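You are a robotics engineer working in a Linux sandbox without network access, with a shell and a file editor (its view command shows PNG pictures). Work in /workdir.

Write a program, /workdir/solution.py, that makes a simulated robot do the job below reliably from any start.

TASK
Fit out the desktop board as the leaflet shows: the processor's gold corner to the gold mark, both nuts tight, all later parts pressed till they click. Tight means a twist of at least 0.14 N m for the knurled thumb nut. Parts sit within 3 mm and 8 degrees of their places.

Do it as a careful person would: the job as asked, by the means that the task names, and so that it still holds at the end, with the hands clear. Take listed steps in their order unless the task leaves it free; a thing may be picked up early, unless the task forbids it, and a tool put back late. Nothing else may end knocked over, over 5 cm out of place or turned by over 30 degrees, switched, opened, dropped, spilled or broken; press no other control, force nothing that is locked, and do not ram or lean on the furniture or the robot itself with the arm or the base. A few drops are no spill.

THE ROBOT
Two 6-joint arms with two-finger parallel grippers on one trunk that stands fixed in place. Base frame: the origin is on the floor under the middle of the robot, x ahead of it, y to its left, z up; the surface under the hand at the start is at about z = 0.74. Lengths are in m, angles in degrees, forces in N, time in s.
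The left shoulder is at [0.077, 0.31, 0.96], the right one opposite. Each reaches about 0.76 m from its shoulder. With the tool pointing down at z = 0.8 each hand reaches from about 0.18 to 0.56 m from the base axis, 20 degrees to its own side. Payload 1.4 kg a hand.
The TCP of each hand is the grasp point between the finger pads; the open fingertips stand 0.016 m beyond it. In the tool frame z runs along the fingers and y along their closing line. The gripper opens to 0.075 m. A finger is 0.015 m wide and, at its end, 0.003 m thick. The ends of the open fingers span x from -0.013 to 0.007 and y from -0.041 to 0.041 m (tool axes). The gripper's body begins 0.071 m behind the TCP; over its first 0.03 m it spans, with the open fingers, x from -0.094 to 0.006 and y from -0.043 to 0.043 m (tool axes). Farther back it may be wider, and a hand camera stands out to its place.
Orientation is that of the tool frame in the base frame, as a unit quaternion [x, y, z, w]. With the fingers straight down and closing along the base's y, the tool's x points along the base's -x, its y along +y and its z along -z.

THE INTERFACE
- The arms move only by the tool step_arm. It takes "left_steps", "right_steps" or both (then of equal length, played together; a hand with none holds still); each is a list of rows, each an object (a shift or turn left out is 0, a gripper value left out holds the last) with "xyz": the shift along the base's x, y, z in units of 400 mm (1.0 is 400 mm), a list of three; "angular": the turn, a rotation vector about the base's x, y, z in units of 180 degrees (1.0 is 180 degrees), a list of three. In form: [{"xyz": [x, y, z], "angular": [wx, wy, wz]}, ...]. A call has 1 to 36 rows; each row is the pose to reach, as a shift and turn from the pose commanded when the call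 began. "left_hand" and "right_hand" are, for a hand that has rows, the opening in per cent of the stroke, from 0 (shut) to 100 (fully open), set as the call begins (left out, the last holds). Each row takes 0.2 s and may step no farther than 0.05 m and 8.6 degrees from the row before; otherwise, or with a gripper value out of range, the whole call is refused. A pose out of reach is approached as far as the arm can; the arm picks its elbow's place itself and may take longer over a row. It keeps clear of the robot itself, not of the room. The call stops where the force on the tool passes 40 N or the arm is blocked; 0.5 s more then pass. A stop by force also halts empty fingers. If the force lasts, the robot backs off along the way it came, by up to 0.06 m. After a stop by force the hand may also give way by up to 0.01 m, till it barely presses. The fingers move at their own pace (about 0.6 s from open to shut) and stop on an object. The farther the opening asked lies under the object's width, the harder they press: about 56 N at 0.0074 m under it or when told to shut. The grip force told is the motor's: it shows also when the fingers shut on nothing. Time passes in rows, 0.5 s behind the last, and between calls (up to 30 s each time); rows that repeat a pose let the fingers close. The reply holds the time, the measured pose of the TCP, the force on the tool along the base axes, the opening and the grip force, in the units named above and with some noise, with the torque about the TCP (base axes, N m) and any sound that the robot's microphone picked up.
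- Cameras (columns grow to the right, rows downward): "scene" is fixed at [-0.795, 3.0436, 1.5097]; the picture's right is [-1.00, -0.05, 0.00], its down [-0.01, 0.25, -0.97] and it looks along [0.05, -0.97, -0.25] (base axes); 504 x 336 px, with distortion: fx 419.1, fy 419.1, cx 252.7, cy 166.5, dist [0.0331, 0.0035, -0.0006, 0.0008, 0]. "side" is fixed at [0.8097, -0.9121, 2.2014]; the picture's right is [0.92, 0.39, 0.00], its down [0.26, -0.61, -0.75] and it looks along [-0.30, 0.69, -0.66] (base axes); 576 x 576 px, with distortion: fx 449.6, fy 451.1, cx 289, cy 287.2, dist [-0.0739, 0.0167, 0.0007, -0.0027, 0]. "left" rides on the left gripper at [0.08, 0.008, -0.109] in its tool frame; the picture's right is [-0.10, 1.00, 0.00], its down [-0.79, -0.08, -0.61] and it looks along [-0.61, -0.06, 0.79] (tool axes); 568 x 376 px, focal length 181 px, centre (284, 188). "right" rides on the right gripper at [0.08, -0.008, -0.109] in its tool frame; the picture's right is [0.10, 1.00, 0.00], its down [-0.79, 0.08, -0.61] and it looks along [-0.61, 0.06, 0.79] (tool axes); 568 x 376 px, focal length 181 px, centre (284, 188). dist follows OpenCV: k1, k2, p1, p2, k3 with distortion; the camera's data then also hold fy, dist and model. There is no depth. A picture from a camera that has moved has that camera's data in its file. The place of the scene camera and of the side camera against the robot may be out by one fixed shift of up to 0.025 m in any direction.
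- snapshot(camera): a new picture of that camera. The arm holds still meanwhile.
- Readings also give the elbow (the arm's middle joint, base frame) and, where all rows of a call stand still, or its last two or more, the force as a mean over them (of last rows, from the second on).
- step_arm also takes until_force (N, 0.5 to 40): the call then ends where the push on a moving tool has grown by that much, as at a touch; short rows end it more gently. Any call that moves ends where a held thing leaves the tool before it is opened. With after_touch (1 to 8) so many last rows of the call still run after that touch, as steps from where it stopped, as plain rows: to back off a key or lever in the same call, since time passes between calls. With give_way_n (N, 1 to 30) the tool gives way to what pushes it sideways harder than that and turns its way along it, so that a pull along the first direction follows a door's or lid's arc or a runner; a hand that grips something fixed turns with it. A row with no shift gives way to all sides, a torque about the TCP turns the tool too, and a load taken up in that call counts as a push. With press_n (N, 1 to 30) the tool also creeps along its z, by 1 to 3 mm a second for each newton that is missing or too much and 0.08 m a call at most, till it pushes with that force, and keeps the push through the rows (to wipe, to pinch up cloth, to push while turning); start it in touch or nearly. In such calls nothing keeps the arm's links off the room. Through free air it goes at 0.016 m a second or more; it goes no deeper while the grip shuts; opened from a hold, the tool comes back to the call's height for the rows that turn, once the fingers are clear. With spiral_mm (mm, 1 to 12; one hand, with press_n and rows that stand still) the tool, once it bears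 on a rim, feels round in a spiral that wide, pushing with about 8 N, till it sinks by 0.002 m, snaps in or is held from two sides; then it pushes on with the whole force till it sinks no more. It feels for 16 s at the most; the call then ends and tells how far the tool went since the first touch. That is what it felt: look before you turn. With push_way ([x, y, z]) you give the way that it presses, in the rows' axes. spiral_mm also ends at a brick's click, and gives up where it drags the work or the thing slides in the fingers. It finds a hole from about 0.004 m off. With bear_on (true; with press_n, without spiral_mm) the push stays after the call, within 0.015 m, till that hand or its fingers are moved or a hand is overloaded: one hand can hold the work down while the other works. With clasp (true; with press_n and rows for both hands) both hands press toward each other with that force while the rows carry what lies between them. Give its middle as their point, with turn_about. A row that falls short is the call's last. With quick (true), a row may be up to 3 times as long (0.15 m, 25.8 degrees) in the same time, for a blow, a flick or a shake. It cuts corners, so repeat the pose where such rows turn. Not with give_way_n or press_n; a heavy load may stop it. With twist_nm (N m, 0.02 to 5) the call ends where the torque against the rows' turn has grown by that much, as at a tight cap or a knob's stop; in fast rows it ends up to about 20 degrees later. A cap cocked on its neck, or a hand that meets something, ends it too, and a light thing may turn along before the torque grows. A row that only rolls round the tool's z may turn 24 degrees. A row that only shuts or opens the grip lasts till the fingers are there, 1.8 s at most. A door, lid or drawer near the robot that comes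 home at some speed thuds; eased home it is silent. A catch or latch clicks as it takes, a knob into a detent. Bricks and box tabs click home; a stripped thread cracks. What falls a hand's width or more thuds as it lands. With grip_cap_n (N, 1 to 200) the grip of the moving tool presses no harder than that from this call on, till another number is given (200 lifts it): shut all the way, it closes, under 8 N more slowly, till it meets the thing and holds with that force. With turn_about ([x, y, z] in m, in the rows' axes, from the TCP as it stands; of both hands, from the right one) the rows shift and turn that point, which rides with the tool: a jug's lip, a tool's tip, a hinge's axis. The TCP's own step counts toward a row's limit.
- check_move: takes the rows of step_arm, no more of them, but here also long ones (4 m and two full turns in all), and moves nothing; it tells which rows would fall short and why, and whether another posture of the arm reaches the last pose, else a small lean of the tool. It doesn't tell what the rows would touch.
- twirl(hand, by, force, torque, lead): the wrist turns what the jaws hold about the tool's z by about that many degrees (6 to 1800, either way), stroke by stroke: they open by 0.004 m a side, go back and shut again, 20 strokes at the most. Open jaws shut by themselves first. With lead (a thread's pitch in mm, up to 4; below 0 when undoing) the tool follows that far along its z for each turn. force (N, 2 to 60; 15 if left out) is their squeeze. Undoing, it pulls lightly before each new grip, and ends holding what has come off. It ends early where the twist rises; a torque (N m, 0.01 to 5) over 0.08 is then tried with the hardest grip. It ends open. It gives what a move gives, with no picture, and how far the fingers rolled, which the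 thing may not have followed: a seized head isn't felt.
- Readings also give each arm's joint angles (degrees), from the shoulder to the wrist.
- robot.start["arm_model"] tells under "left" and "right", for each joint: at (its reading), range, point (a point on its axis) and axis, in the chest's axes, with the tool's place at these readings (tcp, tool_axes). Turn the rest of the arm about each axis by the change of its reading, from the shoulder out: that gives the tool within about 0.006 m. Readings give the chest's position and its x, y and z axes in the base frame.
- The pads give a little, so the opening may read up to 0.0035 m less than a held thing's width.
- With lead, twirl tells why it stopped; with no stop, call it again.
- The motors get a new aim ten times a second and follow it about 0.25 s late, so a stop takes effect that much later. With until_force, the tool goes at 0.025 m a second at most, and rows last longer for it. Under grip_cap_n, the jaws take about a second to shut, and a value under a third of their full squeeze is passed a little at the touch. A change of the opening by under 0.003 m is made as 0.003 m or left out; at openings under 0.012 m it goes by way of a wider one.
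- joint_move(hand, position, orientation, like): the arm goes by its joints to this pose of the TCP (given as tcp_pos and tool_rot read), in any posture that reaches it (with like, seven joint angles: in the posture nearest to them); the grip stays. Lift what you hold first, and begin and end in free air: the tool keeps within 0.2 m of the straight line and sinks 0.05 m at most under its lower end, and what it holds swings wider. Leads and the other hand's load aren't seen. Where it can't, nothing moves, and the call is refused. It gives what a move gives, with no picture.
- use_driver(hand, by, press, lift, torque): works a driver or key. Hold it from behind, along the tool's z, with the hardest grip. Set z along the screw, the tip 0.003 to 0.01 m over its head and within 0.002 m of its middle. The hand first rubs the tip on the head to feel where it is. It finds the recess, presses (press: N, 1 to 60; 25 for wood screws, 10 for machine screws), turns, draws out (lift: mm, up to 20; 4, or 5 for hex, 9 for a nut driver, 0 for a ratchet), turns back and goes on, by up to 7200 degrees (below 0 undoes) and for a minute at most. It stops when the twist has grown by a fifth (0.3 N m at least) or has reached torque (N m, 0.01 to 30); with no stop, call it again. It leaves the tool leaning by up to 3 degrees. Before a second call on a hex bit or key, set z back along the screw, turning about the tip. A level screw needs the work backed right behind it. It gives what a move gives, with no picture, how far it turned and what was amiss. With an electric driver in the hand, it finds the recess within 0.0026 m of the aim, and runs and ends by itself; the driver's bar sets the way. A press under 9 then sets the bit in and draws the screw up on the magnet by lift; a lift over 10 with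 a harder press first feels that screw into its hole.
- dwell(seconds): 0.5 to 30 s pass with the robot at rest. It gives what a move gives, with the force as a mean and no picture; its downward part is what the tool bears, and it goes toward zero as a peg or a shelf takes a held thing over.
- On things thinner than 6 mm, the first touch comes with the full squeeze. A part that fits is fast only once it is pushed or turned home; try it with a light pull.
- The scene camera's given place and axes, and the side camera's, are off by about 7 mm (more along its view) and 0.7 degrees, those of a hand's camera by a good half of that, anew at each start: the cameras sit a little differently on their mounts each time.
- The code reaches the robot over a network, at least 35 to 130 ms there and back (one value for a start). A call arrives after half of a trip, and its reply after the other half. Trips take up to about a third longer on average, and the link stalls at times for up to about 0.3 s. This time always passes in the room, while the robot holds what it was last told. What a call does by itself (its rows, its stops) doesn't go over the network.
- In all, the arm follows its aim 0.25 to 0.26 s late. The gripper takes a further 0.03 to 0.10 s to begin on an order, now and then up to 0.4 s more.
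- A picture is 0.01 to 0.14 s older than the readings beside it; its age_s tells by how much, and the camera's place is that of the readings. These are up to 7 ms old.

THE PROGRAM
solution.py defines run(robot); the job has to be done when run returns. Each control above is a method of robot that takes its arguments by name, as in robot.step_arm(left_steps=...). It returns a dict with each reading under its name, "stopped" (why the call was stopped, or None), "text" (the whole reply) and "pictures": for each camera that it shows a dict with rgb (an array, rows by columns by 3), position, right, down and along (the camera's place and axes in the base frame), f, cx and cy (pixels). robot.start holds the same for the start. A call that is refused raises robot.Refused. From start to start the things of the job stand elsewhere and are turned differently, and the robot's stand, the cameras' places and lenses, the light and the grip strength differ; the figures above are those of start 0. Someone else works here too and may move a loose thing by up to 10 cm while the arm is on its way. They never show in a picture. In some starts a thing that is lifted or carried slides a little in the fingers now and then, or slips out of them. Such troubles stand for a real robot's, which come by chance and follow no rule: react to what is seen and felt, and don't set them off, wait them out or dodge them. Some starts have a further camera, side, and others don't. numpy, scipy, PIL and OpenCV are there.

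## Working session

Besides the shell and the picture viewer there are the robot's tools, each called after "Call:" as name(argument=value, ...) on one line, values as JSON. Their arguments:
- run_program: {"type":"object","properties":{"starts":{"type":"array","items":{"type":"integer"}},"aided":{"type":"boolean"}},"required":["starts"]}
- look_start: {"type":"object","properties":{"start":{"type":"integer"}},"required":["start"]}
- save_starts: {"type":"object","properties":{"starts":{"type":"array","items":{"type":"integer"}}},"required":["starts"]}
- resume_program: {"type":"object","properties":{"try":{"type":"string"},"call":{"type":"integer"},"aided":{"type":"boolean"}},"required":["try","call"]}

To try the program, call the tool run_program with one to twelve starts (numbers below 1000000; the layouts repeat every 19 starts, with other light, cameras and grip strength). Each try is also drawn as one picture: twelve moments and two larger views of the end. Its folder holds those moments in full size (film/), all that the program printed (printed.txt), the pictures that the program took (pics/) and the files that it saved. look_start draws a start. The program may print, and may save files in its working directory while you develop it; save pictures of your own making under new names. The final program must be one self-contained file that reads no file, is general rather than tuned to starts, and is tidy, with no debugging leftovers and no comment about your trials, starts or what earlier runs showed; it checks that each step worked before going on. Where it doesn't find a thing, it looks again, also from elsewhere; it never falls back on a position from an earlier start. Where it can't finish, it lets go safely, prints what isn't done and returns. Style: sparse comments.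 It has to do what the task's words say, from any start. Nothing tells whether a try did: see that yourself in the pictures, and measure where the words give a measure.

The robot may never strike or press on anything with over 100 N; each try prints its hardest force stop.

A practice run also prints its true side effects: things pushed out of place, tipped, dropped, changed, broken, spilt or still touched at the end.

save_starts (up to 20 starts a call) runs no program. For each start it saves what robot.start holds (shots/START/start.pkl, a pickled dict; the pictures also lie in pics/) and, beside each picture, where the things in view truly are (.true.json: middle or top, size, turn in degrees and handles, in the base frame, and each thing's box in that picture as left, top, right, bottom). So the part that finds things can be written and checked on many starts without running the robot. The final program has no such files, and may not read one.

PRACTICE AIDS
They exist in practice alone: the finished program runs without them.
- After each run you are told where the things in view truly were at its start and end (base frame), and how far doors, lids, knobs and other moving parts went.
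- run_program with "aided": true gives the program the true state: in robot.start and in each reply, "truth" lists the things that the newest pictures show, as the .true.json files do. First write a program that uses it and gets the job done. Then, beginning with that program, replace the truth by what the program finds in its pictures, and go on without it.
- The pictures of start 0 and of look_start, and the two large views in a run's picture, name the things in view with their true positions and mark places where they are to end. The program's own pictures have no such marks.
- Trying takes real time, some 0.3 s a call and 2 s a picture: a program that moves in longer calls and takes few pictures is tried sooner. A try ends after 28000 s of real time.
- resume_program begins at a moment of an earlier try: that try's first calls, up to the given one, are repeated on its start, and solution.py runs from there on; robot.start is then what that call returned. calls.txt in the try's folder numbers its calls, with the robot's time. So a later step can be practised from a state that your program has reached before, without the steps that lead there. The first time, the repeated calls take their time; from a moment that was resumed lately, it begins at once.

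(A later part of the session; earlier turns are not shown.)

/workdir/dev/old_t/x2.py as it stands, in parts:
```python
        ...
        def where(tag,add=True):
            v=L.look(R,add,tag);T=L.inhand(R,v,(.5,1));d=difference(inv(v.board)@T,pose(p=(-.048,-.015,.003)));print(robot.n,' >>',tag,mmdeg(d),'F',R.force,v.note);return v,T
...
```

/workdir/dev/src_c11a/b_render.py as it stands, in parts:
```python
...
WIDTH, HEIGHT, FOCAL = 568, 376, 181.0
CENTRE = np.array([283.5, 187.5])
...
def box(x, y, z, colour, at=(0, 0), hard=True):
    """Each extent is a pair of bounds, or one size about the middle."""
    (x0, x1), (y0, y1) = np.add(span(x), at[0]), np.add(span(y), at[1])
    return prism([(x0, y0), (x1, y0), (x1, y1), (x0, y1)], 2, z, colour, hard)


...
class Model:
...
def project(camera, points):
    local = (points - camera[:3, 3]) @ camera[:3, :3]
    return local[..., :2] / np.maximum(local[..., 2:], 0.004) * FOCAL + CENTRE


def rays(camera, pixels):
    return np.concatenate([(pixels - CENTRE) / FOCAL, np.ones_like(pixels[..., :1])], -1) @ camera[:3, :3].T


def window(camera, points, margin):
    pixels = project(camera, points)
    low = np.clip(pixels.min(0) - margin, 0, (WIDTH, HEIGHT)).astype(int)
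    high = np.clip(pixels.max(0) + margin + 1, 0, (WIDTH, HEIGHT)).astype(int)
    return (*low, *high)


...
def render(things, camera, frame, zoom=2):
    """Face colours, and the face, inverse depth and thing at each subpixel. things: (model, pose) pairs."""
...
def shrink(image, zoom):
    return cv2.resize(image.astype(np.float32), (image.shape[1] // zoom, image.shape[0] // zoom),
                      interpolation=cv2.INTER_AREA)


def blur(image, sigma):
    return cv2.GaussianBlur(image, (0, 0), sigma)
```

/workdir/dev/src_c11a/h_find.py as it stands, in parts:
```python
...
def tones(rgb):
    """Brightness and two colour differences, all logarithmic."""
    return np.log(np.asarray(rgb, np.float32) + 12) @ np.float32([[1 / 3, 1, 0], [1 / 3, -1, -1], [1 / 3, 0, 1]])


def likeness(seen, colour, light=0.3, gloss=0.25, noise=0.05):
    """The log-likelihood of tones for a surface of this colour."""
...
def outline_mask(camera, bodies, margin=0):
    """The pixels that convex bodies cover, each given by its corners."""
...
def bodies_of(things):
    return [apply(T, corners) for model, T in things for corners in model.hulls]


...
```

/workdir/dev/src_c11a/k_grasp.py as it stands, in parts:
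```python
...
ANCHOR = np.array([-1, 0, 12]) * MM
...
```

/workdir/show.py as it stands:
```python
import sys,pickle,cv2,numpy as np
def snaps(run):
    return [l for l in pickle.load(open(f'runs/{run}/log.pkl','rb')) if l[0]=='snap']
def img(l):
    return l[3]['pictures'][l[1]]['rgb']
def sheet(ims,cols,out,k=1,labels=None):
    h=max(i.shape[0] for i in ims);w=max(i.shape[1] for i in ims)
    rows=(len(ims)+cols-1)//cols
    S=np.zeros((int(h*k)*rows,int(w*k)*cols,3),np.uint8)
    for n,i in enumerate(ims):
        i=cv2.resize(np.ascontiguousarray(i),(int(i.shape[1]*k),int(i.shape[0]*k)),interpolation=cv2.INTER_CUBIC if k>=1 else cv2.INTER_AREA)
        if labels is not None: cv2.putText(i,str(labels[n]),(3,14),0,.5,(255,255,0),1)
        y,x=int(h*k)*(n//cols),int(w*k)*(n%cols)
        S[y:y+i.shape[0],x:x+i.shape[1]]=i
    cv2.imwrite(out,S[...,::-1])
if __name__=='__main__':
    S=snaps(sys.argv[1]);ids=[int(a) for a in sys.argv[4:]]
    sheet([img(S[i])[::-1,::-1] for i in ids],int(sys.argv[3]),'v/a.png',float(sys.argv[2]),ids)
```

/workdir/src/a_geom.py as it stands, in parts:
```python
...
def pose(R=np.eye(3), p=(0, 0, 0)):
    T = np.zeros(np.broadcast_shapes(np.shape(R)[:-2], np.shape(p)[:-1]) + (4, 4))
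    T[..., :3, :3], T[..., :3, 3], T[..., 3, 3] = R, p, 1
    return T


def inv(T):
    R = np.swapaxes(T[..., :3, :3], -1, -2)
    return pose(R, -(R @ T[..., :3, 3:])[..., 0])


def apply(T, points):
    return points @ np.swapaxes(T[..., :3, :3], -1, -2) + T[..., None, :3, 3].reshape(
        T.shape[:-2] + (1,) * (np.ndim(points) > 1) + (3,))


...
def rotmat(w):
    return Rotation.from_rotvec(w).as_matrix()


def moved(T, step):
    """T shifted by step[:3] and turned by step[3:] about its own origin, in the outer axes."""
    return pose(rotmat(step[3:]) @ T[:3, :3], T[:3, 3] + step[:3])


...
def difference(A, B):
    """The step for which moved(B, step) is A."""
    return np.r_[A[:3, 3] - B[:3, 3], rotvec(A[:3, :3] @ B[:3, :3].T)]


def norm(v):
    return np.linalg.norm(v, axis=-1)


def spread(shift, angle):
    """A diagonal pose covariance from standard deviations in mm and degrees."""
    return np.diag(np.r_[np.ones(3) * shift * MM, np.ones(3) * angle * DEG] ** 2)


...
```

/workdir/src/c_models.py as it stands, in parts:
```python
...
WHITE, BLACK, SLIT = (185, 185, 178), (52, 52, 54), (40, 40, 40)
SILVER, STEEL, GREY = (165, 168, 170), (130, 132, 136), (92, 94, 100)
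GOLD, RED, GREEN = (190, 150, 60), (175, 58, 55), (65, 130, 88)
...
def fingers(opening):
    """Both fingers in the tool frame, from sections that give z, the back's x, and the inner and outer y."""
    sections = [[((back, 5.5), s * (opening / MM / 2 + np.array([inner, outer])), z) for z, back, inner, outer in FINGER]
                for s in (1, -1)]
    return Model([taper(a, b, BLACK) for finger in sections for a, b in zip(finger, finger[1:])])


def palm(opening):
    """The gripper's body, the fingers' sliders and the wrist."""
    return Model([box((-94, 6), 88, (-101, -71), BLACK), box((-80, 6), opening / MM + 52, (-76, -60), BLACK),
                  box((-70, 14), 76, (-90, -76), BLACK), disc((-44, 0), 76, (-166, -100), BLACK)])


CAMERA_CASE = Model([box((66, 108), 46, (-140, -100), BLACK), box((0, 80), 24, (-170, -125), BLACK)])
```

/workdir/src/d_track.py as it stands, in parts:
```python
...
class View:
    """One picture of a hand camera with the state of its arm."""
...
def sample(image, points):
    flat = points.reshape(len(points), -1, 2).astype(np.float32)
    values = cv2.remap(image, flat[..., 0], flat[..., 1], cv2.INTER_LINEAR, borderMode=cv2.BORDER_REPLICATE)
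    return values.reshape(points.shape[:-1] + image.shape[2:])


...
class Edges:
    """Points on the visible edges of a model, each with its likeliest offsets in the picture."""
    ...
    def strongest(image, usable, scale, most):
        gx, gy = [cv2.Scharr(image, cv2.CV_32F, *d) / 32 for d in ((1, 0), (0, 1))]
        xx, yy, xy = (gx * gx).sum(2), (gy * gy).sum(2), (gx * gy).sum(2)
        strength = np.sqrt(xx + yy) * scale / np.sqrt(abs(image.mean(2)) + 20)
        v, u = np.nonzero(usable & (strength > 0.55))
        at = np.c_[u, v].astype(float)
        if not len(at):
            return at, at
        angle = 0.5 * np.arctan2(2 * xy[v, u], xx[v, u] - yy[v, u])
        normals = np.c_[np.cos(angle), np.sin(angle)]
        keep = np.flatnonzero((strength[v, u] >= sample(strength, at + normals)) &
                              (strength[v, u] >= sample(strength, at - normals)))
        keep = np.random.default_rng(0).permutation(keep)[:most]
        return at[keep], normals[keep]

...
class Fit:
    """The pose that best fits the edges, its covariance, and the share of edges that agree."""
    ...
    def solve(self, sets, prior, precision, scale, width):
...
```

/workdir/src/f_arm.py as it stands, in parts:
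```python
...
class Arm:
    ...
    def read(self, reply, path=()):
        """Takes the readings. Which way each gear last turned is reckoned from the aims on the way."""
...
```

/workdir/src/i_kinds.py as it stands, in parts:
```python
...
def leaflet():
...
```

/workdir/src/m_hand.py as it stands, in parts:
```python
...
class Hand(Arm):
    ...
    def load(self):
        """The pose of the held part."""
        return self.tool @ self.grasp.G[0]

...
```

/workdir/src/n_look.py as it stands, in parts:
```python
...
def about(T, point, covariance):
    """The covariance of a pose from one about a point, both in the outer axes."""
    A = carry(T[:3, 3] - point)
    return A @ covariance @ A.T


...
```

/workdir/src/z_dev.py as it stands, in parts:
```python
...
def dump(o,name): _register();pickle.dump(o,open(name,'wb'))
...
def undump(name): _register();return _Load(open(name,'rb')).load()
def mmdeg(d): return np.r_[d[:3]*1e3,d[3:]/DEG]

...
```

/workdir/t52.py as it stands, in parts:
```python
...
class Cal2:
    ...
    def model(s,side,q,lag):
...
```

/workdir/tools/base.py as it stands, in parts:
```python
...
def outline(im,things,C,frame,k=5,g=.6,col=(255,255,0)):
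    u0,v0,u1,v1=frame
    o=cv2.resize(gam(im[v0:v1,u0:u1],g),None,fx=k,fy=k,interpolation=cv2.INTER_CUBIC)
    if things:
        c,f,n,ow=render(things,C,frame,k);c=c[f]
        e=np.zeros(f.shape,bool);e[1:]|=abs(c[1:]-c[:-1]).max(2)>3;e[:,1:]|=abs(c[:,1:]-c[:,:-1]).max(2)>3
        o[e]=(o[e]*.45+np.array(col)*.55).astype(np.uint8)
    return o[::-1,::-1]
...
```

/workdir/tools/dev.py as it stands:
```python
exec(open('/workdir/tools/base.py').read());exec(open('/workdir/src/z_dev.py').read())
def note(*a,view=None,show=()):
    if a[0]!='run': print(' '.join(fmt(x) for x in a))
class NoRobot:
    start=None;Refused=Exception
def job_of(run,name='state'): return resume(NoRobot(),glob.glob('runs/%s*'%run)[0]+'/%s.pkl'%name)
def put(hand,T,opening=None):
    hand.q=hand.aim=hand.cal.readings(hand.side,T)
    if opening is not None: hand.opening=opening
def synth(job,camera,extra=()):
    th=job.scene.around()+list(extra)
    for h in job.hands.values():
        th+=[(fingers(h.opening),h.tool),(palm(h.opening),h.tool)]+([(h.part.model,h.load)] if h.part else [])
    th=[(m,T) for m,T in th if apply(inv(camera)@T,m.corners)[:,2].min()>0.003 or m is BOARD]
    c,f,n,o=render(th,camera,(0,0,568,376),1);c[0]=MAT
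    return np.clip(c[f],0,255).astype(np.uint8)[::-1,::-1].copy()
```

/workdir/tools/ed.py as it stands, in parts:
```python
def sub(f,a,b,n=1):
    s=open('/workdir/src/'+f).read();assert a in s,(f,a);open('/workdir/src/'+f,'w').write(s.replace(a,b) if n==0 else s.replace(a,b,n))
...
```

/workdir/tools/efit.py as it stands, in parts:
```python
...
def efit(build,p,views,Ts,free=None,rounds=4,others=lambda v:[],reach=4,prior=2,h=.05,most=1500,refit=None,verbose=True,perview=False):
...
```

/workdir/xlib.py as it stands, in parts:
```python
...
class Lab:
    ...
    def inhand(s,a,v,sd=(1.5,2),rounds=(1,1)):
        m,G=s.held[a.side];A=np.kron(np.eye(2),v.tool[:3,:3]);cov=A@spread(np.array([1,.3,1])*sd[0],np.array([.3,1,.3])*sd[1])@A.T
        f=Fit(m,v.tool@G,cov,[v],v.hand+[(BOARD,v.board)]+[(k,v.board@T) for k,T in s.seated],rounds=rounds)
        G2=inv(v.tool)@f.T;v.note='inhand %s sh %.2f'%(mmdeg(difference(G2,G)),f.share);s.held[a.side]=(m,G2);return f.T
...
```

```bash
cd /workdir; cp -r src dev/src_c12a; cat tools/base.py | head -50; cat tools/efit.py; python3 - <<'E'
import json,glob
seen={}
for f in glob.glob('shots/*/pics/*.true.json')+glob.glob('shots/*/*.true.json'):
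    d=json.load(open(f))
    for t in (d if isinstance(d,list) else d.get('things',[])):
        if 'card' in t.get('name','') or 'wireless' in t.get('name',''): seen.setdefault(t['name'],t)
for k,v in seen.items(): print(v)
E
```

```text
import sys,os,glob,pickle,time
os.chdir('/workdir');sys.path.insert(0,'/workdir')
for _f in sorted(glob.glob('src/[a-y]_*.py')): exec(compile(open(_f).read(),_f,'exec'))
from show import snaps,img,sheet
np.set_printoptions(precision=2,suppress=True,linewidth=170)
def gam(im,g=.6): return (255*np.clip(im/255,0,1)**g).astype(np.uint8)
def load8():
    ids,C=pickle.load(open('poses8.pkl','rb'));S=snaps('004_start8');return [img(S[i]) for i in ids],C
def outline(im,things,C,frame,k=5,g=.6,col=(255,255,0)):
    u0,v0,u1,v1=frame
    o=cv2.resize(gam(im[v0:v1,u0:u1],g),None,fx=k,fy=k,interpolation=cv2.INTER_CUBIC)
    if things:
        c,f,n,ow=render(things,C,frame,k);c=c[f]
        e=np.zeros(f.shape,bool);e[1:]|=abs(c[1:]-c[:-1]).max(2)>3;e[:,1:]|=abs(c[:,1:]-c[:,:-1]).max(2)>3
        o[e]=(o[e]*.45+np.array(col)*.55).astype(np.uint8)
    return o[::-1,::-1]
sys.modules['sol']=sys.modules['__main__']
def mmdeg(d): return np.r_[d[:3]*1e3,d[3:]/DEG]
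def data(s):
    cal,V=pickle.load(open('data/s%d.pkl'%s,'rb'))
    for v in V:
        v.blocked=outline_mask(v.camera,bodies_of([(palm(v.opening),v.tool)]),3);v.hand=[(fingers(v.opening),v.tool)];v.backdrop=None
        balance(v,np.ones(3),cal.board)
    return cal,V
def mosaic(cal,V,x,y,z,pitch=.001,power=6):
    g=np.stack(np.meshgrid(np.arange(x[1],x[0],-pitch),np.arange(y[1],y[0],-pitch),indexing='ij'),-1);p=apply(cal.board,np.c_[g.reshape(-1,2),np.full(g[...,0].size,z)]).reshape(g.shape[:2]+(3,));tot=0;wt=1e-9
    for v in V:
        px=project(v.camera,p);d=p-v.camera[:3,3];ok=(d@v.camera[:3,2]>.01)&(px>0).all(-1)&(px<(567,375)).all(-1)&(sample(v.blocked|outline_mask(v.camera,bodies_of(v.hand),2),px)==0)
        w=(ok*(-d[...,2]/norm(d)**2/5)**power)[...,None];tot=tot+w*sample(v.pixels/v.gain,px);wt=wt+w
    return np.clip(tot/wt,0,255).astype(np.uint8)
import json
def truth(s):
    th={}
    for f in glob.glob(f'shots/{s}/pics/*.true.json'):
        for t in json.load(open(f))['things']: th[(t['name'],tuple(t['centre']))]=t
    return list(th.values())
# offline dimension fit through the edge matcher: build(p) -> solids; views with .camera ; Ts = model pose per view
def efit(build,p,views,Ts,free=None,rounds=4,others=lambda v:[],reach=4,prior=2,h=.05,most=1500,refit=None,verbose=True,perview=False):
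    p=dict(p);free=free or list(p);x0=np.array([p[k] for k in free],float);Ts=list(Ts)
    for rnd in range(rounds):
        Js,Os,Qs,Ps=[],[],[],[];m=None
        for iv,(v,T) in enumerate(zip(views,Ts)):
            if m is None or perview:
                bl=(lambda p:build(p,v)) if perview else build
                m=Model(bl(p));ms=[Model(bl({**p,k:p[k]+h})) for k in free]
                dO=np.array([(a.offsets-m.offsets)/h for a in ms]).T;dN=np.array([(a.normals-m.normals)/h for a in ms])
            if refit is not None: T=Ts[iv]=Fit(m,T,refit,[v],others(v),rounds=(1,),most=most).T
            e=Edges(v,m,T,others(v),reach if rnd<2 else 2.5,adapt=rnd>0,most=most)
            if not e.count: continue
            D=e.points@m.normals.T-m.offsets
            _,Jp=e.linearise(T);sl=Jp[:,:3]@T[:3,:3];J=np.zeros((e.count,len(free)))
            eye=apply(inv(T),v.camera[:3,3])
            for i in range(e.count):
                best=None;mx=np.maximum.reduceat(D[i],m.ends[:-1])
                for k in np.flatnonzero(mx<.0025):
                    ids=np.arange(m.ends[k],m.ends[k+1]);o=ids[np.argsort(abs(D[i,ids]))]
                    for a,b in itertools.combinations(o[:3],2):
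                        c=np.cross(m.normals[a],m.normals[b])
                        if norm(c)<.2: continue
                        cost=abs(D[i,a])+abs(D[i,b])+max(mx[k],0)+.004*abs(c@sl[i])/norm(c)/norm(sl[i])
                        if best is None or cost<best[0]: best=(cost,a,b)
                if best is None: continue
                ab=list(best[1:]);J[i]=sl[i]@np.linalg.pinv(m.normals[ab])@(dO[ab]-(dN[:,ab]@e.points[i]).T)
            Js.append(J);Os.append(e.offsets);Qs.append(e.quality);Ps.append(Jp)
        n=len(free);J=np.vstack(Js)
        if refit is not None:
            from scipy.linalg import block_diag
            J=np.c_[J,block_diag(*Ps)];P=block_diag(np.eye(n)/prior**2,*[np.linalg.inv(refit)]*len(Ps))
        else: P=np.eye(n)/prior**2
        O,Q=np.vstack(Os),np.vstack(Qs);d=np.zeros(J.shape[1]);x=np.zeros(J.shape[1]);x[:n]=np.array([p[k] for k in free])-x0
        for sg in np.geomspace(reach/2 if rnd<2 else 1,.5,8):
            er=O-(J@d)[:,None];L=Q*np.exp(-.5*(er/sg)**2);L/=L.sum(1,keepdims=True)+.15
            H=(J.T*L.sum(1))@J/(2*sg)**2+P;d+=np.linalg.solve(H,J.T@(L*er).sum(1)/(2*sg)**2-P@(x+d))
        for k,a in zip(free,d): p[k]+=a
    sd=np.sqrt(np.diag(np.linalg.inv(H)))
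    if verbose: print(' '.join(f'{k}={p[k]:.2f}'+(f'(±{s:.1f})' if s>.15 else '') for k,s in zip(free,sd)),'| share %.2f'%(L.sum(1).mean()*1.15),flush=True)
    return p,Ts
{'name': 'twin fan video card', 'centre': [0.597, 0.219, 0.781], 'size': [0.147, 0.017, 0.07], 'yaw': -91.0, 'tilt': 0, 'foot_top_z': [0.746, 0.816], 'box': [383, 283, 395, 300]}
{'name': 'fast network card', 'centre': [0.326, 0.056, 0.745], 'size': [0.069, 0.016, 0.054], 'yaw': -162.0, 'tilt': 90, 'foot_top_z': [0.733, 0.757], 'box': [362, 317, 374, 328]}
{'name': 'wireless module', 'centre': [0.462, 0.12, 0.749], 'size': [0.03, 0.009, 0.032], 'yaw': -34.0, 'tilt': 90, 'foot_top_z': [0.745, 0.754]}
```

```bash
cd /workdir; cat > t73.py <<'E'
import sys
exec(open('/workdir/tools/dev.py').read())
K={k.name:k for s in leaflet() for k in s}
out=[]
for run in sorted(glob.glob('runs/03[0-4]*')):
  if not os.path.exists(run+'/log.pkl'): continue
  SH,LG=undump(run+'/log.pkl')
  for c,name,v,show in SH:
    if show and show[0][0] and show[0][0][0] in('network card','video card'): out.append((run[5:],c,name,v,show))
pickle.dump(out,open('dev/cards.pkl','wb'))
for nm in ('network card','video card'):
  ims=[];lab=[];last=[]
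  for i,(run,c,name,v,show) in enumerate(out):
    if show[0][0][0]!=nm: continue
    m=K[nm].model;T=show[0][1];eye=apply(inv(T),v['camera'][:3,3])-m.middle;d=eye/norm(eye)
    if any(d@e>.93 for e in last): continue
    last.append(d)
    px=project(v['camera'],apply(T,m.middle));h=70 if nm[0]=='n' else 105;u,w=int(np.clip(px[0],h,568-h)),int(np.clip(px[1],h,376-h));fr=(u-h,w-h,u+h,w+h)
    ims.append(outline(cv2.imdecode(v['pixels'],1),[],v['camera'],fr,3 if nm[0]=='n' else 2));lab.append('%d %s %d'%(i,run[2:],c))
  print(nm,len(ims));sheet(ims[:12],4,'v/%s.png'%nm[0],1,lab)
E
python3 t73.py
```

```text
network card 11
video card 11
```

View /workdir/v/n.png

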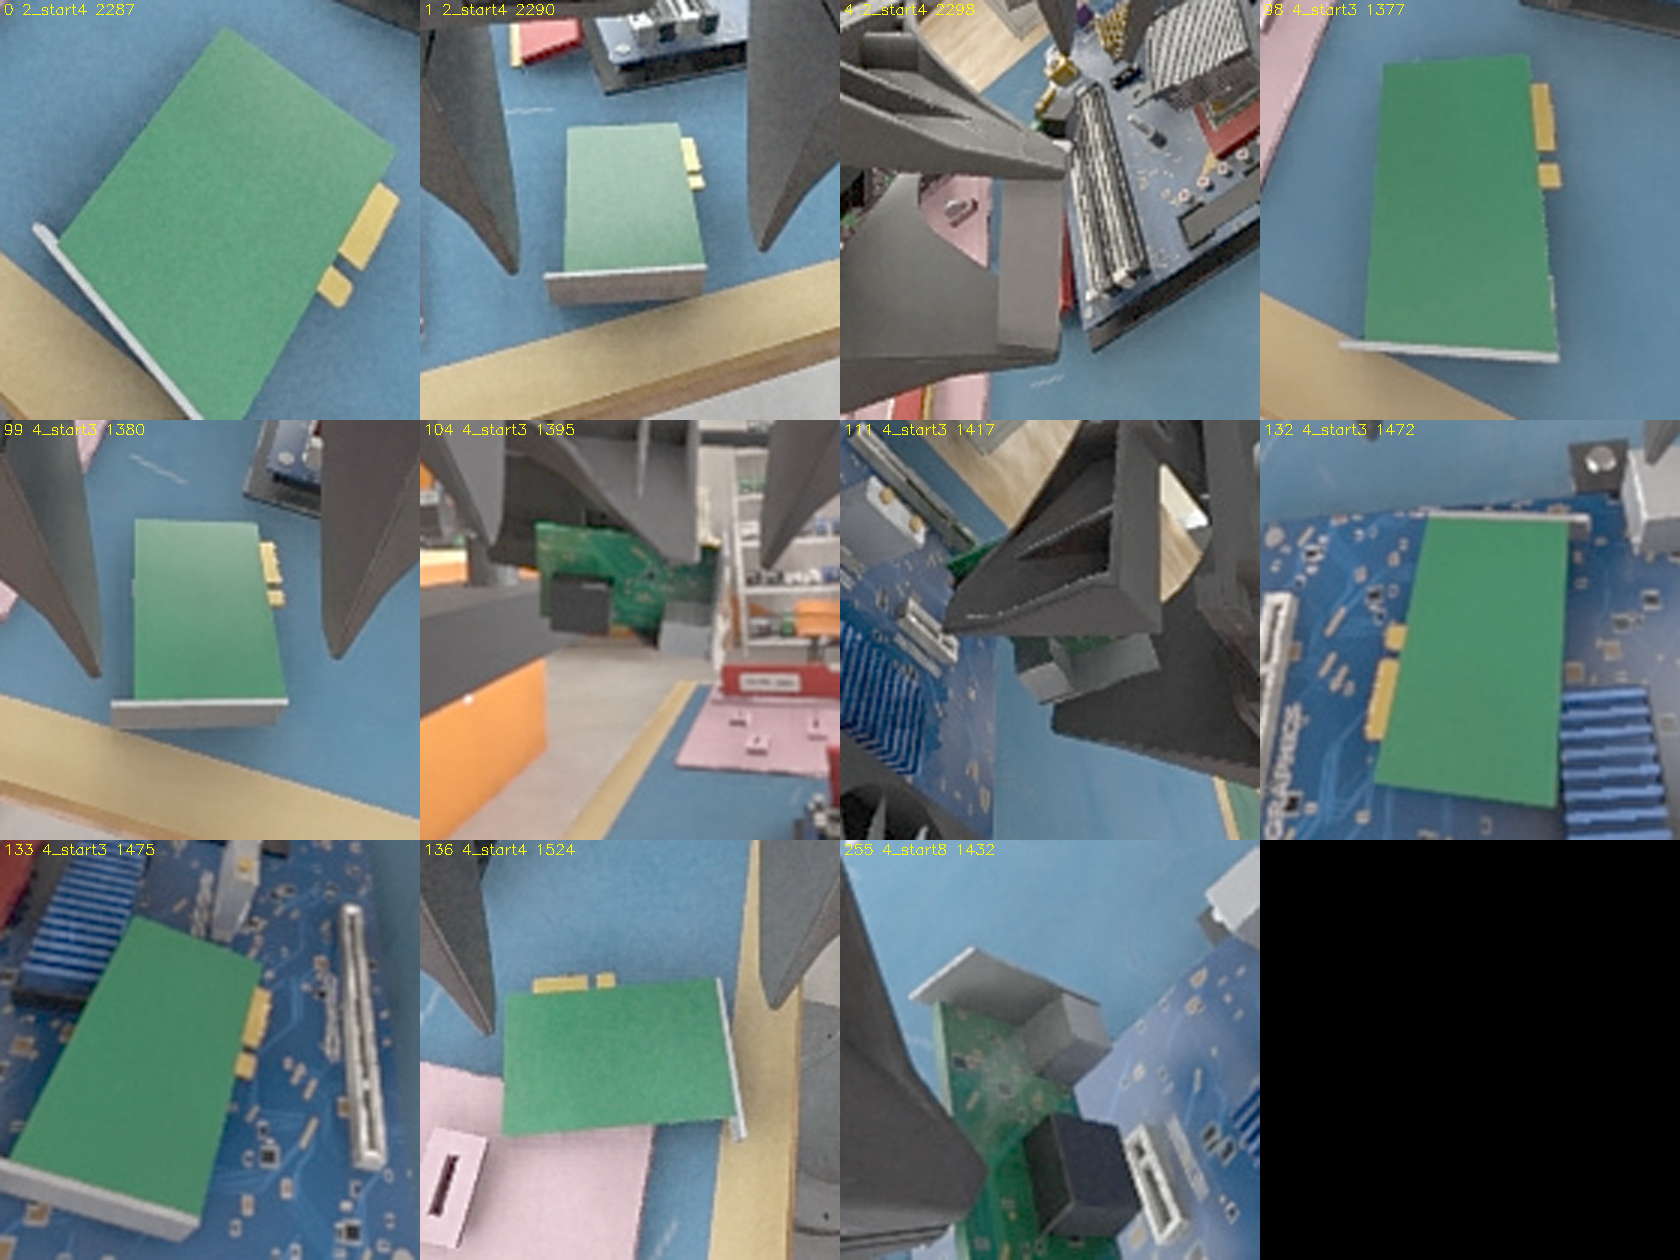

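```bash
cd /workdir; cat > t74.py <<'E'
exec(open('/workdir/tools/dev.py').read());exec(open('tools/efit.py').read())
out=pickle.load(open('dev/cards.pkl','rb'))
def view_of(v):
    V=View(v['side'],cv2.imdecode(v['pixels'],1),v['q'],v['lag'],v['opening']);V.camera,V.tool,V.gain=v['camera'],v['tool'],v['gain']
    V.hand=[(fingers(V.opening),V.tool),(fingers(v['other'][1]),v['other'][0])];return V
def build(p):
    y0=p['y0']
    return [box(p['t'], (y0+1,y0+69), (p['z0'], p['z1']), GREEN), box(p['t'], (-13, p['a']), (0, p['z0']), GOLD), box(p['t'], (p['b'], p['c']), (0, p['z0']), GOLD),
            box((p['bx'], p['t']/2), (y0, y0+p['bt']), (p['bz'], 54), SILVER), box((p['px'],-1),(y0+1,p['py']),(p['pz0'],p['pz1']),SILVER),box((p['cx'],-1),(p['cy0'],p['cy1']),(p['cz0'],p['cz1']),BLACK)]
p=dict(y0=-48,t=2,z0=5,z1=49,a=-7,b=-4,c=13,bx=-15,bt=1.2,bz=6,px=-15,py=-33,pz0=6,pz1=20,cx=-13,cy0=-3,cy1=15,cz0=8,cz1=26)
m=Model(build(p));V=[];Ts=[];last=[]
for i,(run,c,name,v,show) in enumerate(out):
    if show[0][0][0]!='network card' or name=='in hand' and i%3: continue
    T=show[0][1]@pose(p=(0,.009,0));w=view_of(v)
    eye=apply(inv(T),w.camera[:3,3])-m.middle
    if eye[0]<.04 or any(norm(eye-e)<.012 and r==run for e,r in last): continue
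    f=Fit(m,T,about(T,apply(T,m.middle),spread(4,4)),[w],w.hand,(3,2,1,1))
    if f.share>.6: V.append(w);Ts.append(f.T);last.append((eye,run));print(i,'%.2f'%f.share,end='; ')
p,Ts=efit(build,p,V,Ts,['y0','z0','z1','a','b','c','bx','bt','bz'],rounds=5,others=lambda v:v.hand,refit=spread(3,3))
m=Model(build(p));ims=[]
for i in (104,255,111,112,254,253,256):
    run,c,name,v,show=out[i];T=show[0][1]@pose(p=(0,.009,0));w=view_of(v)
    rng=np.random.default_rng(0)
    f=max((Fit(m,T,about(T,apply(T,m.middle),spread(8,8)),[w],w.hand,(3,2,1,1),moved(T,rng.normal(size=6)*([.004]*3+[.05]*3))) for _ in range(8)),key=lambda f:f.share)
    px=project(w.camera,apply(T,m.middle));h=70;u,x=int(np.clip(px[0],h,568-h)),int(np.clip(px[1],h,376-h));fr=(u-h,x-h,u+h,x+h)
    ims.append(outline(w.pixels,[(m,f.T)],w.camera,fr,3));print(i,f.share)
ims.append(outline(V[0].pixels,[(m,Ts[0])],V[0].camera,(214,100,354,240),3))
sheet(ims,4,'v/a.png',1)
E
python3 t74.py
```

```text
98 0.92; 100 0.76; 102 0.69; 135 0.86; 136 0.90; 142 0.83; 143 0.81; 144 0.70; 147 0.80; 174 0.78; 191 0.67; 192 0.76; 195 0.85; 207 0.89; 208 0.77; 210 0.82; 248 0.83; 249 0.89; y0=-46.80 z0=4.85 z1=47.90 a=-7.44 b=-4.23 c=13.28 bx=-16.31 bt=1.19 bz=4.53 | share 0.87
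104 0.4381912627296521
255 0.4968217764258479
111 0.6098353005214368
112 0.46765498376899833
254 0.8078764373145658
253 0.937242646767657
256 0.7844428194723243
```

View /workdir/v/a.png

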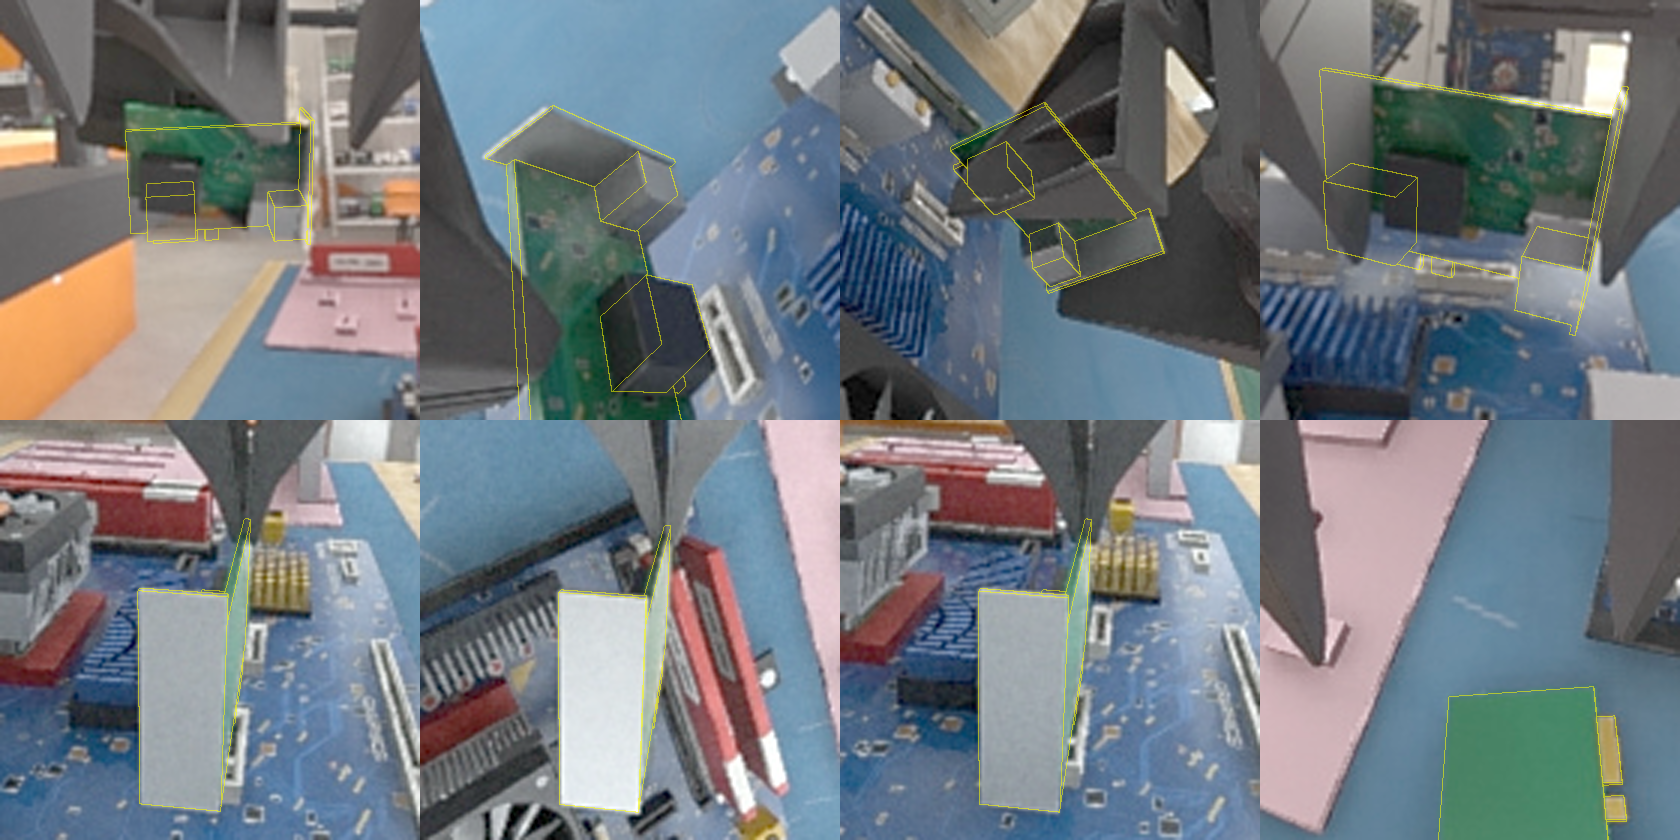

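View /workdir/v/v.png

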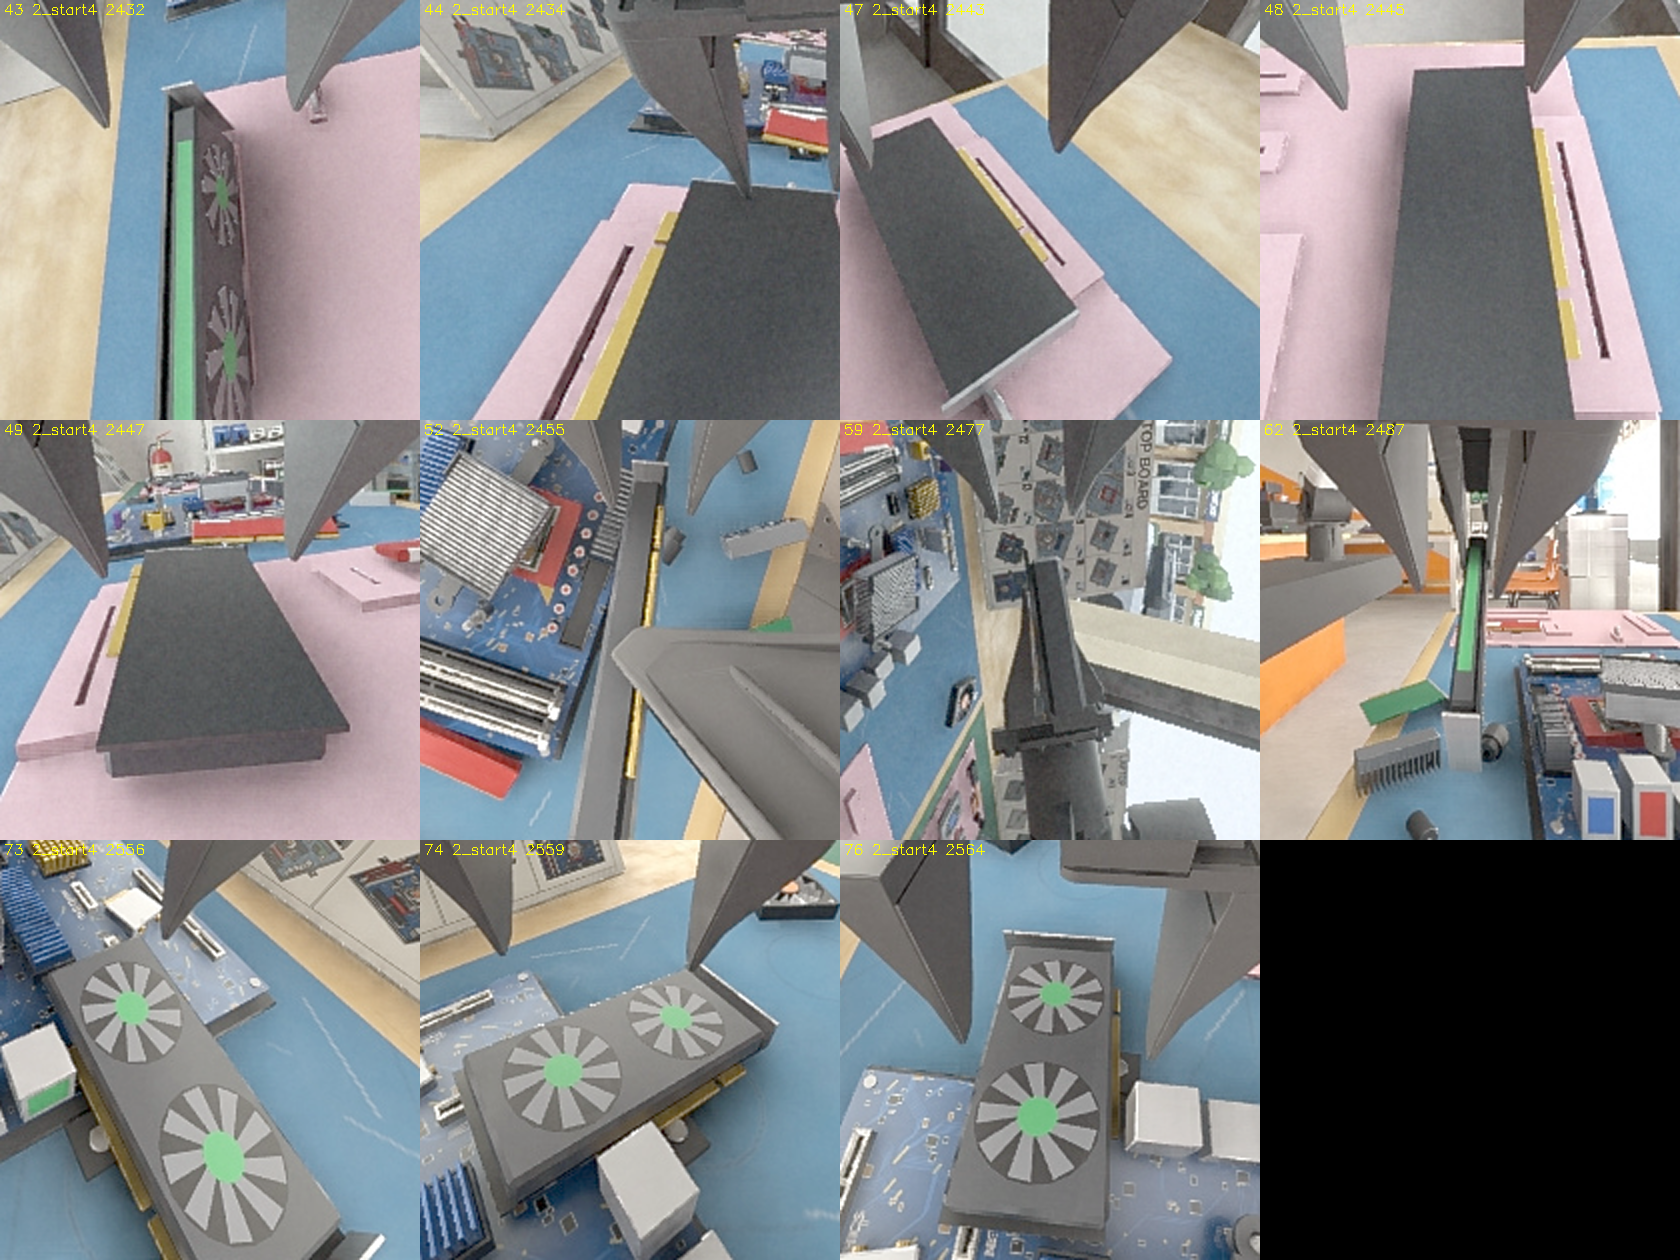

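```bash
cd /workdir; cat tools/ed.py; python3 - <<'E'
exec(open('tools/ed.py').read())
sub('src/d_track.py','''        v, u = np.nonzero(usable & (strength > 0.55))
        at = np.c_[u, v].astype(float)
''','''        v, u = np.random.default_rng(0).permutation(np.argwhere(usable & (strength > 0.55)))[:12 * most].T
        at = np.c_[u, v].astype(float)
''')
sub('src/d_track.py','''                              (strength[v, u] >= sample(strength, at - normals)))
        keep = np.random.default_rng(0).permutation(keep)[:most]
''','''                              (strength[v, u] >= sample(strength, at - normals)))[:most]
''')
E
cat > src/h_seek.py <<'E'


# ---------------------------------------------------------------- finding a part's pose from a rough guess

class Pattern:
    """What a part looks like in one view, for rating many poses near a given one."""

    def __init__(self, kind, T, view, others, reach):
        self.kind, self.camera, self.count = kind, view.camera, 0
        self.frame = frame = window(view.camera, apply(T, kind.model.corners), reach)
        if min(frame[2] - frame[0], frame[3] - frame[1]) < 12:
            return
        colours, face, near, _ = render([(kind.model, T)], view.camera, frame)
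        colours[0] = 400
        drawn = blur(shrink(colours[face], 2), 0.7)
        at, normals = Edges.strongest(drawn, np.ones(drawn.shape[:2], bool), 1, 200)
        if len(at) < 8:
            return
        depth = 1 / np.maximum(cv2.dilate(near, np.ones((7, 7)))[2 * at[:, 1].astype(int), 2 * at[:, 0].astype(int)], 1)
        edges = apply(inv(T), view.camera[:3, 3] + rays(view.camera, at + frame[:2]) * depth[:, None])
        doubled = np.c_[normals[:, 0] ** 2 - normals[:, 1] ** 2, 2 * normals[:, 0] * normals[:, 1]]
        weights = 1 / (np.exp(-norm(at[:, None] - at) ** 2 / 60) * (1.2 + doubled @ doubled.T)).sum(1) ** 0.7
        self.doubled, self.count = np.float32(doubled * weights[:, None] / weights.sum()), len(at)
        inside = np.argwhere(cv2.erode(np.uint8(face > 0), np.ones((3, 3))))
        inside = np.random.default_rng(0).permutation(inside if len(inside) else np.argwhere(face > 0))[:80]
        faces = apply(inv(T), view.camera[:3, 3] + rays(view.camera, (inside[:, ::-1] - 0.5) / 2 + frame[:2]) / near[tuple(inside.T)][:, None])
        self.points = np.float32(np.vstack([edges, faces]).T)
        palette, self.shades = np.unique(kind.model.colours[face[tuple(inside.T)] - 1], axis=0, return_inverse=True)
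        self.read(view, others, palette)

    def read(self, view, others, palette):
        """Maps of the picture: the way its edges run, how well it goes with each colour, and what hides the part."""
        image, frame = view.crop(self.frame), self.frame
        gx, gy = [cv2.Scharr(blur(np.sqrt(image + 8), 0.7), cv2.CV_32F, *d) / 32 for d in ((1, 0), (0, 1))]
        xx, yy, xy = (gx * gx).sum(2), (gy * gy).sum(2), (gx * gy).sum(2)
        ways = np.dstack([xx - yy, 2 * xy]) / (xx + yy + 0.06)[..., None]
        seen = tones(blur(image, 0.6))
        alike = np.array([np.exp(likeness(seen, 0.8 * colour, 0.7, 0.35, 0.1) / 2) for colour in palette])
        alike -= alike.mean((1, 2), keepdims=True)
        front = render(others, view.camera, frame, 1)[2] + 1000 * np.float32(view.blocked[frame[1]:frame[3], frame[0]:frame[2]])
        border = ((1, 1), (1, 1))
        self.ways = [np.pad(w, border + ((0, 0),)) for w in (1.5 * blur(ways, 1.8), ways)]
        self.alike, self.front = np.pad(alike, ((0, 0),) + border), np.pad(front, border)

    def rate(self, poses, fine):
        """How well the edges agree, and the colours."""
        M, n = np.float32(inv(self.camera) @ poses), self.count
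        local = M[:, :3, :3] @ self.points + M[:, :3, 3:]
        near = 1 / np.maximum(local[:, 2], 0.004)
        u, v = [np.clip(local[:, k] * near * FOCAL + np.float32(CENTRE[k] - self.frame[k] + 1.5), 0,
                        self.front.shape[1 - k] - 1).astype(np.int32) for k in (0, 1)]
        shown = self.front[v, u] < near * 1.005
        edges = np.einsum('pnk,nk->pn', self.ways[fine][v[:, :n], u[:, :n]], self.doubled)
        colours = self.alike[self.shades.ravel(), v[:, n:], u[:, n:]] * shown[:, n:]
        hidden = ~shown[:, :n] @ norm(self.doubled)
        return np.array([(edges * shown[:, :n]).sum(1) + 0.25 * hidden, colours.mean(1)])


def seek(kind, prior, covariance, views, others, most=3):
    """The best fit of a part's pose from several starts, which a wide random search provides."""
    root, chance = np.linalg.cholesky(covariance), np.random.default_rng(0)
    place = lambda steps: pose(rotmat(steps @ root[3:].T) @ prior[:3, :3], prior[:3, 3] + steps @ root[:3].T)
    corners = kind.model.boxes.reshape(-1, 3)[::1 + len(kind.model.boxes) // 3]
    pixels = lambda poses: np.hstack([project(v.camera, apply(poses, corners)) for v in views])
    motion = (pixels(place(np.eye(6))) - pixels(prior[None])).reshape(6, -1)
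    metric = 2 * motion @ motion.T / motion.shape[1]
    patterns = [Pattern(kind, prior, v, others(v), min(6 + 2 * np.sqrt(np.trace(metric)), 40)) for v in views]
    patterns = [p for p in patterns if p.count]

    def rate(steps, fine):
        poses = place(steps)
        return sum((1, 0.5) @ p.rate(poses, fine) for p in patterns) / max(len(patterns), 1) - 0.006 * (steps ** 2).sum(1)

    def distinct(steps, scores, apart, count):
        kept = []
        while len(kept) < count and np.isfinite(scores.max()):
            kept.append(scores.argmax())
            gaps = steps - steps[kept[-1]]
            scores = np.where(((gaps @ metric) * gaps).sum(1) < apart ** 2, -np.inf, scores)
        return steps[kept]

    steps = chance.normal(size=(1200, 6)) * np.linspace(0, 1.5, 1200)[:, None]
    steps = distinct(steps, rate(steps, 0), 2, 30)
    for size, fine, count in ((1.3, 0, 30), (1, 0, 16), (0.7, 1, 16), (0.5, 1, 10), (0.35, 1, 10)):
        shakes = chance.normal(size=(len(steps), 20, 6)) @ np.linalg.cholesky(np.linalg.inv(metric / size ** 2 + 6 * np.eye(6))).T
        tries = steps[:, None] + shakes * np.minimum(np.arange(20) / 10, 1)[:, None]
        scores = rate(tries.reshape(-1, 6), fine).reshape(len(steps), -1)
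        steps = distinct(tries[np.arange(len(steps)), scores.argmax(1)], scores.max(1), 1.2, count)
    scores = rate(steps, 1)
    starts = place(steps[scores > scores.max() - 0.1][:most])
    fits = [Fit(kind.model, prior, covariance, views, others, (1, 1), start) for start in starts]
    for fit in fits:
        fit.look = rate(np.linalg.solve(root, difference(fit.T, prior))[None], 1)[0]
        fit.parts = [p.rate(fit.T[None], 1)[:, 0] for p in patterns]
    return max(fits, key=lambda f: f.share + f.look)
E
cat > tools/bench.py <<'E'
exec(open('/workdir/tools/dev.py').read())
K={k.name:k for s in leaflet() for k in s}
def view_of(v):
    V=View(v['side'],cv2.imdecode(v['pixels'],1),v['q'],v['lag'],v['opening']);V.camera,V.tool,V.gain=v['camera'],v['tool'],v['gain']
    tool,opening,links=v['other'];V.hand=[(fingers(V.opening),V.tool),(fingers(opening),tool)]
    bodies=bodies_of([(palm(opening),tool),(CAMERA_CASE,tool)]);bodies=[b for b in bodies if apply(inv(V.camera),b)[:,2].min()>0]
    V.blocked=outline_mask(V.camera,bodies+bodies_of([(palm(V.opening),V.tool)]),3);return V
def cases(pat,names=('in hand',)):
    out=[]
    for run in sorted(glob.glob('runs/'+pat)):
        SH,LG=undump(run+'/log.pkl');d={}
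        for c,name,v,show in SH:
            if name in names and show and show[0][0]: d.setdefault((c,name),[run[5:],c,name,show[0][0][0],show[0][1],[]])[5].append(v)
        out+=d.values()
    return out
def crop(w,th,z=3,size=420):
    px=project(w.camera,apply(th[0][1],th[0][0].middle));h=size//2//z;u,x=int(np.clip(px[0],h,568-h)),int(np.clip(px[1],h,376-h))
    return outline(w.pixels,th,w.camera,(u-h,x-h,u+h,x+h),z)
def hand_doubt(tool,T,s=1):
    axes=np.kron(np.eye(2),tool[:3,:3]);return about(T,apply(tool,ANCHOR),axes@spread(np.array([4*s,.5,4*s]),np.array([.8,7*s,.8]))@axes.T)
E
cat > t75.py <<'E'
exec(open('/workdir/tools/bench.py').read())
C=cases('034*');print(len(C));pickle.dump(C,open('dev/inhand.pkl','wb'))
ims=[];lab=[]
for run,c,name,kn,T,vs in C:
    if run=='034_start4' and c in (416,507,511,585,598,1111,1145,1154):
        V=[view_of(v) for v in vs];t=time.time();k=K[kn]
        f=seek(k,T,hand_doubt(V[0].tool,T,1.3),V,lambda v:v.hand)
        print(c,'%.2f %.2f'%(f.share,f.look),f.parts,mmdeg(difference(inv(V[0].tool)@f.T,inv(V[0].tool)@T)),'%.2fs'%(time.time()-t))
        for w in V: ims.append(crop(w,[(k.model,f.T)]));lab.append(str(c))
sheet(ims,4,'v/a.png',1,lab)
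E
python3 t75.py
```

```text
def sub(f,a,b,n=1):
    s=open('/workdir/src/'+f).read();assert a in s,(f,a);open('/workdir/src/'+f,'w').write(s.replace(a,b) if n==0 else s.replace(a,b,n))
def between(f,a,b,new):
    s=open('/workdir/src/'+f).read();i=s.index(a);j=s.index(b,i+1) if b else len(s);open('/workdir/src/'+f,'w').write(s[:i]+new+s[j:])
700
416 0.59 0.15 [array([0.09, 0.32], dtype=float32)] [ 4.6  -1.71 -4.99 -0.31 15.05 -2.21] 0.14s
507 0.59 0.45 [array([0.36, 0.22], dtype=float32)] [-0.18  0.28 -1.94  0.7  -8.7  -0.43] 0.15s
511 0.67 0.35 [array([0.43, 0.12], dtype=float32), array([0.19, 0.08], dtype=float32)] [-2.55 -0.06 -2.74  0.46  1.43 -0.35] 0.21s
585 0.76 0.71 [array([0.6 , 0.23], dtype=float32)] [-0.6   0.01  0.7   0.34 -1.43  0.14] 0.11s
598 0.63 0.28 [array([0.31, 0.11], dtype=float32), array([0.19, 0.02], dtype=float32)] [ 1.55  0.1  -1.83  0.03  2.04  0.41] 0.22s
1111 0.94 0.77 [array([0.72, 0.16], dtype=float32)] [  3.38   0.67   7.8    0.22 -10.74   0.24] 0.07s
1145 0.45 0.42 [array([0.2 , 0.49], dtype=float32)] [-2.99  0.94 -0.41 -0.19 -9.71  0.72] 0.08s
1154 0.47 0.42 [array([0.16, 0.32], dtype=float32), array([0.46, 0.23], dtype=float32)] [ 1.57  1.06 -0.59 -0.08  5.65  0.91] 0.12sTraceback (most recent call last):
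  File "<stdin>", line 2, in <module>
  File "<string>", line 2, in sub
FileNotFoundError: [Errno 2] No such file or directory: '/workdir/src/src/d_track.py'
```

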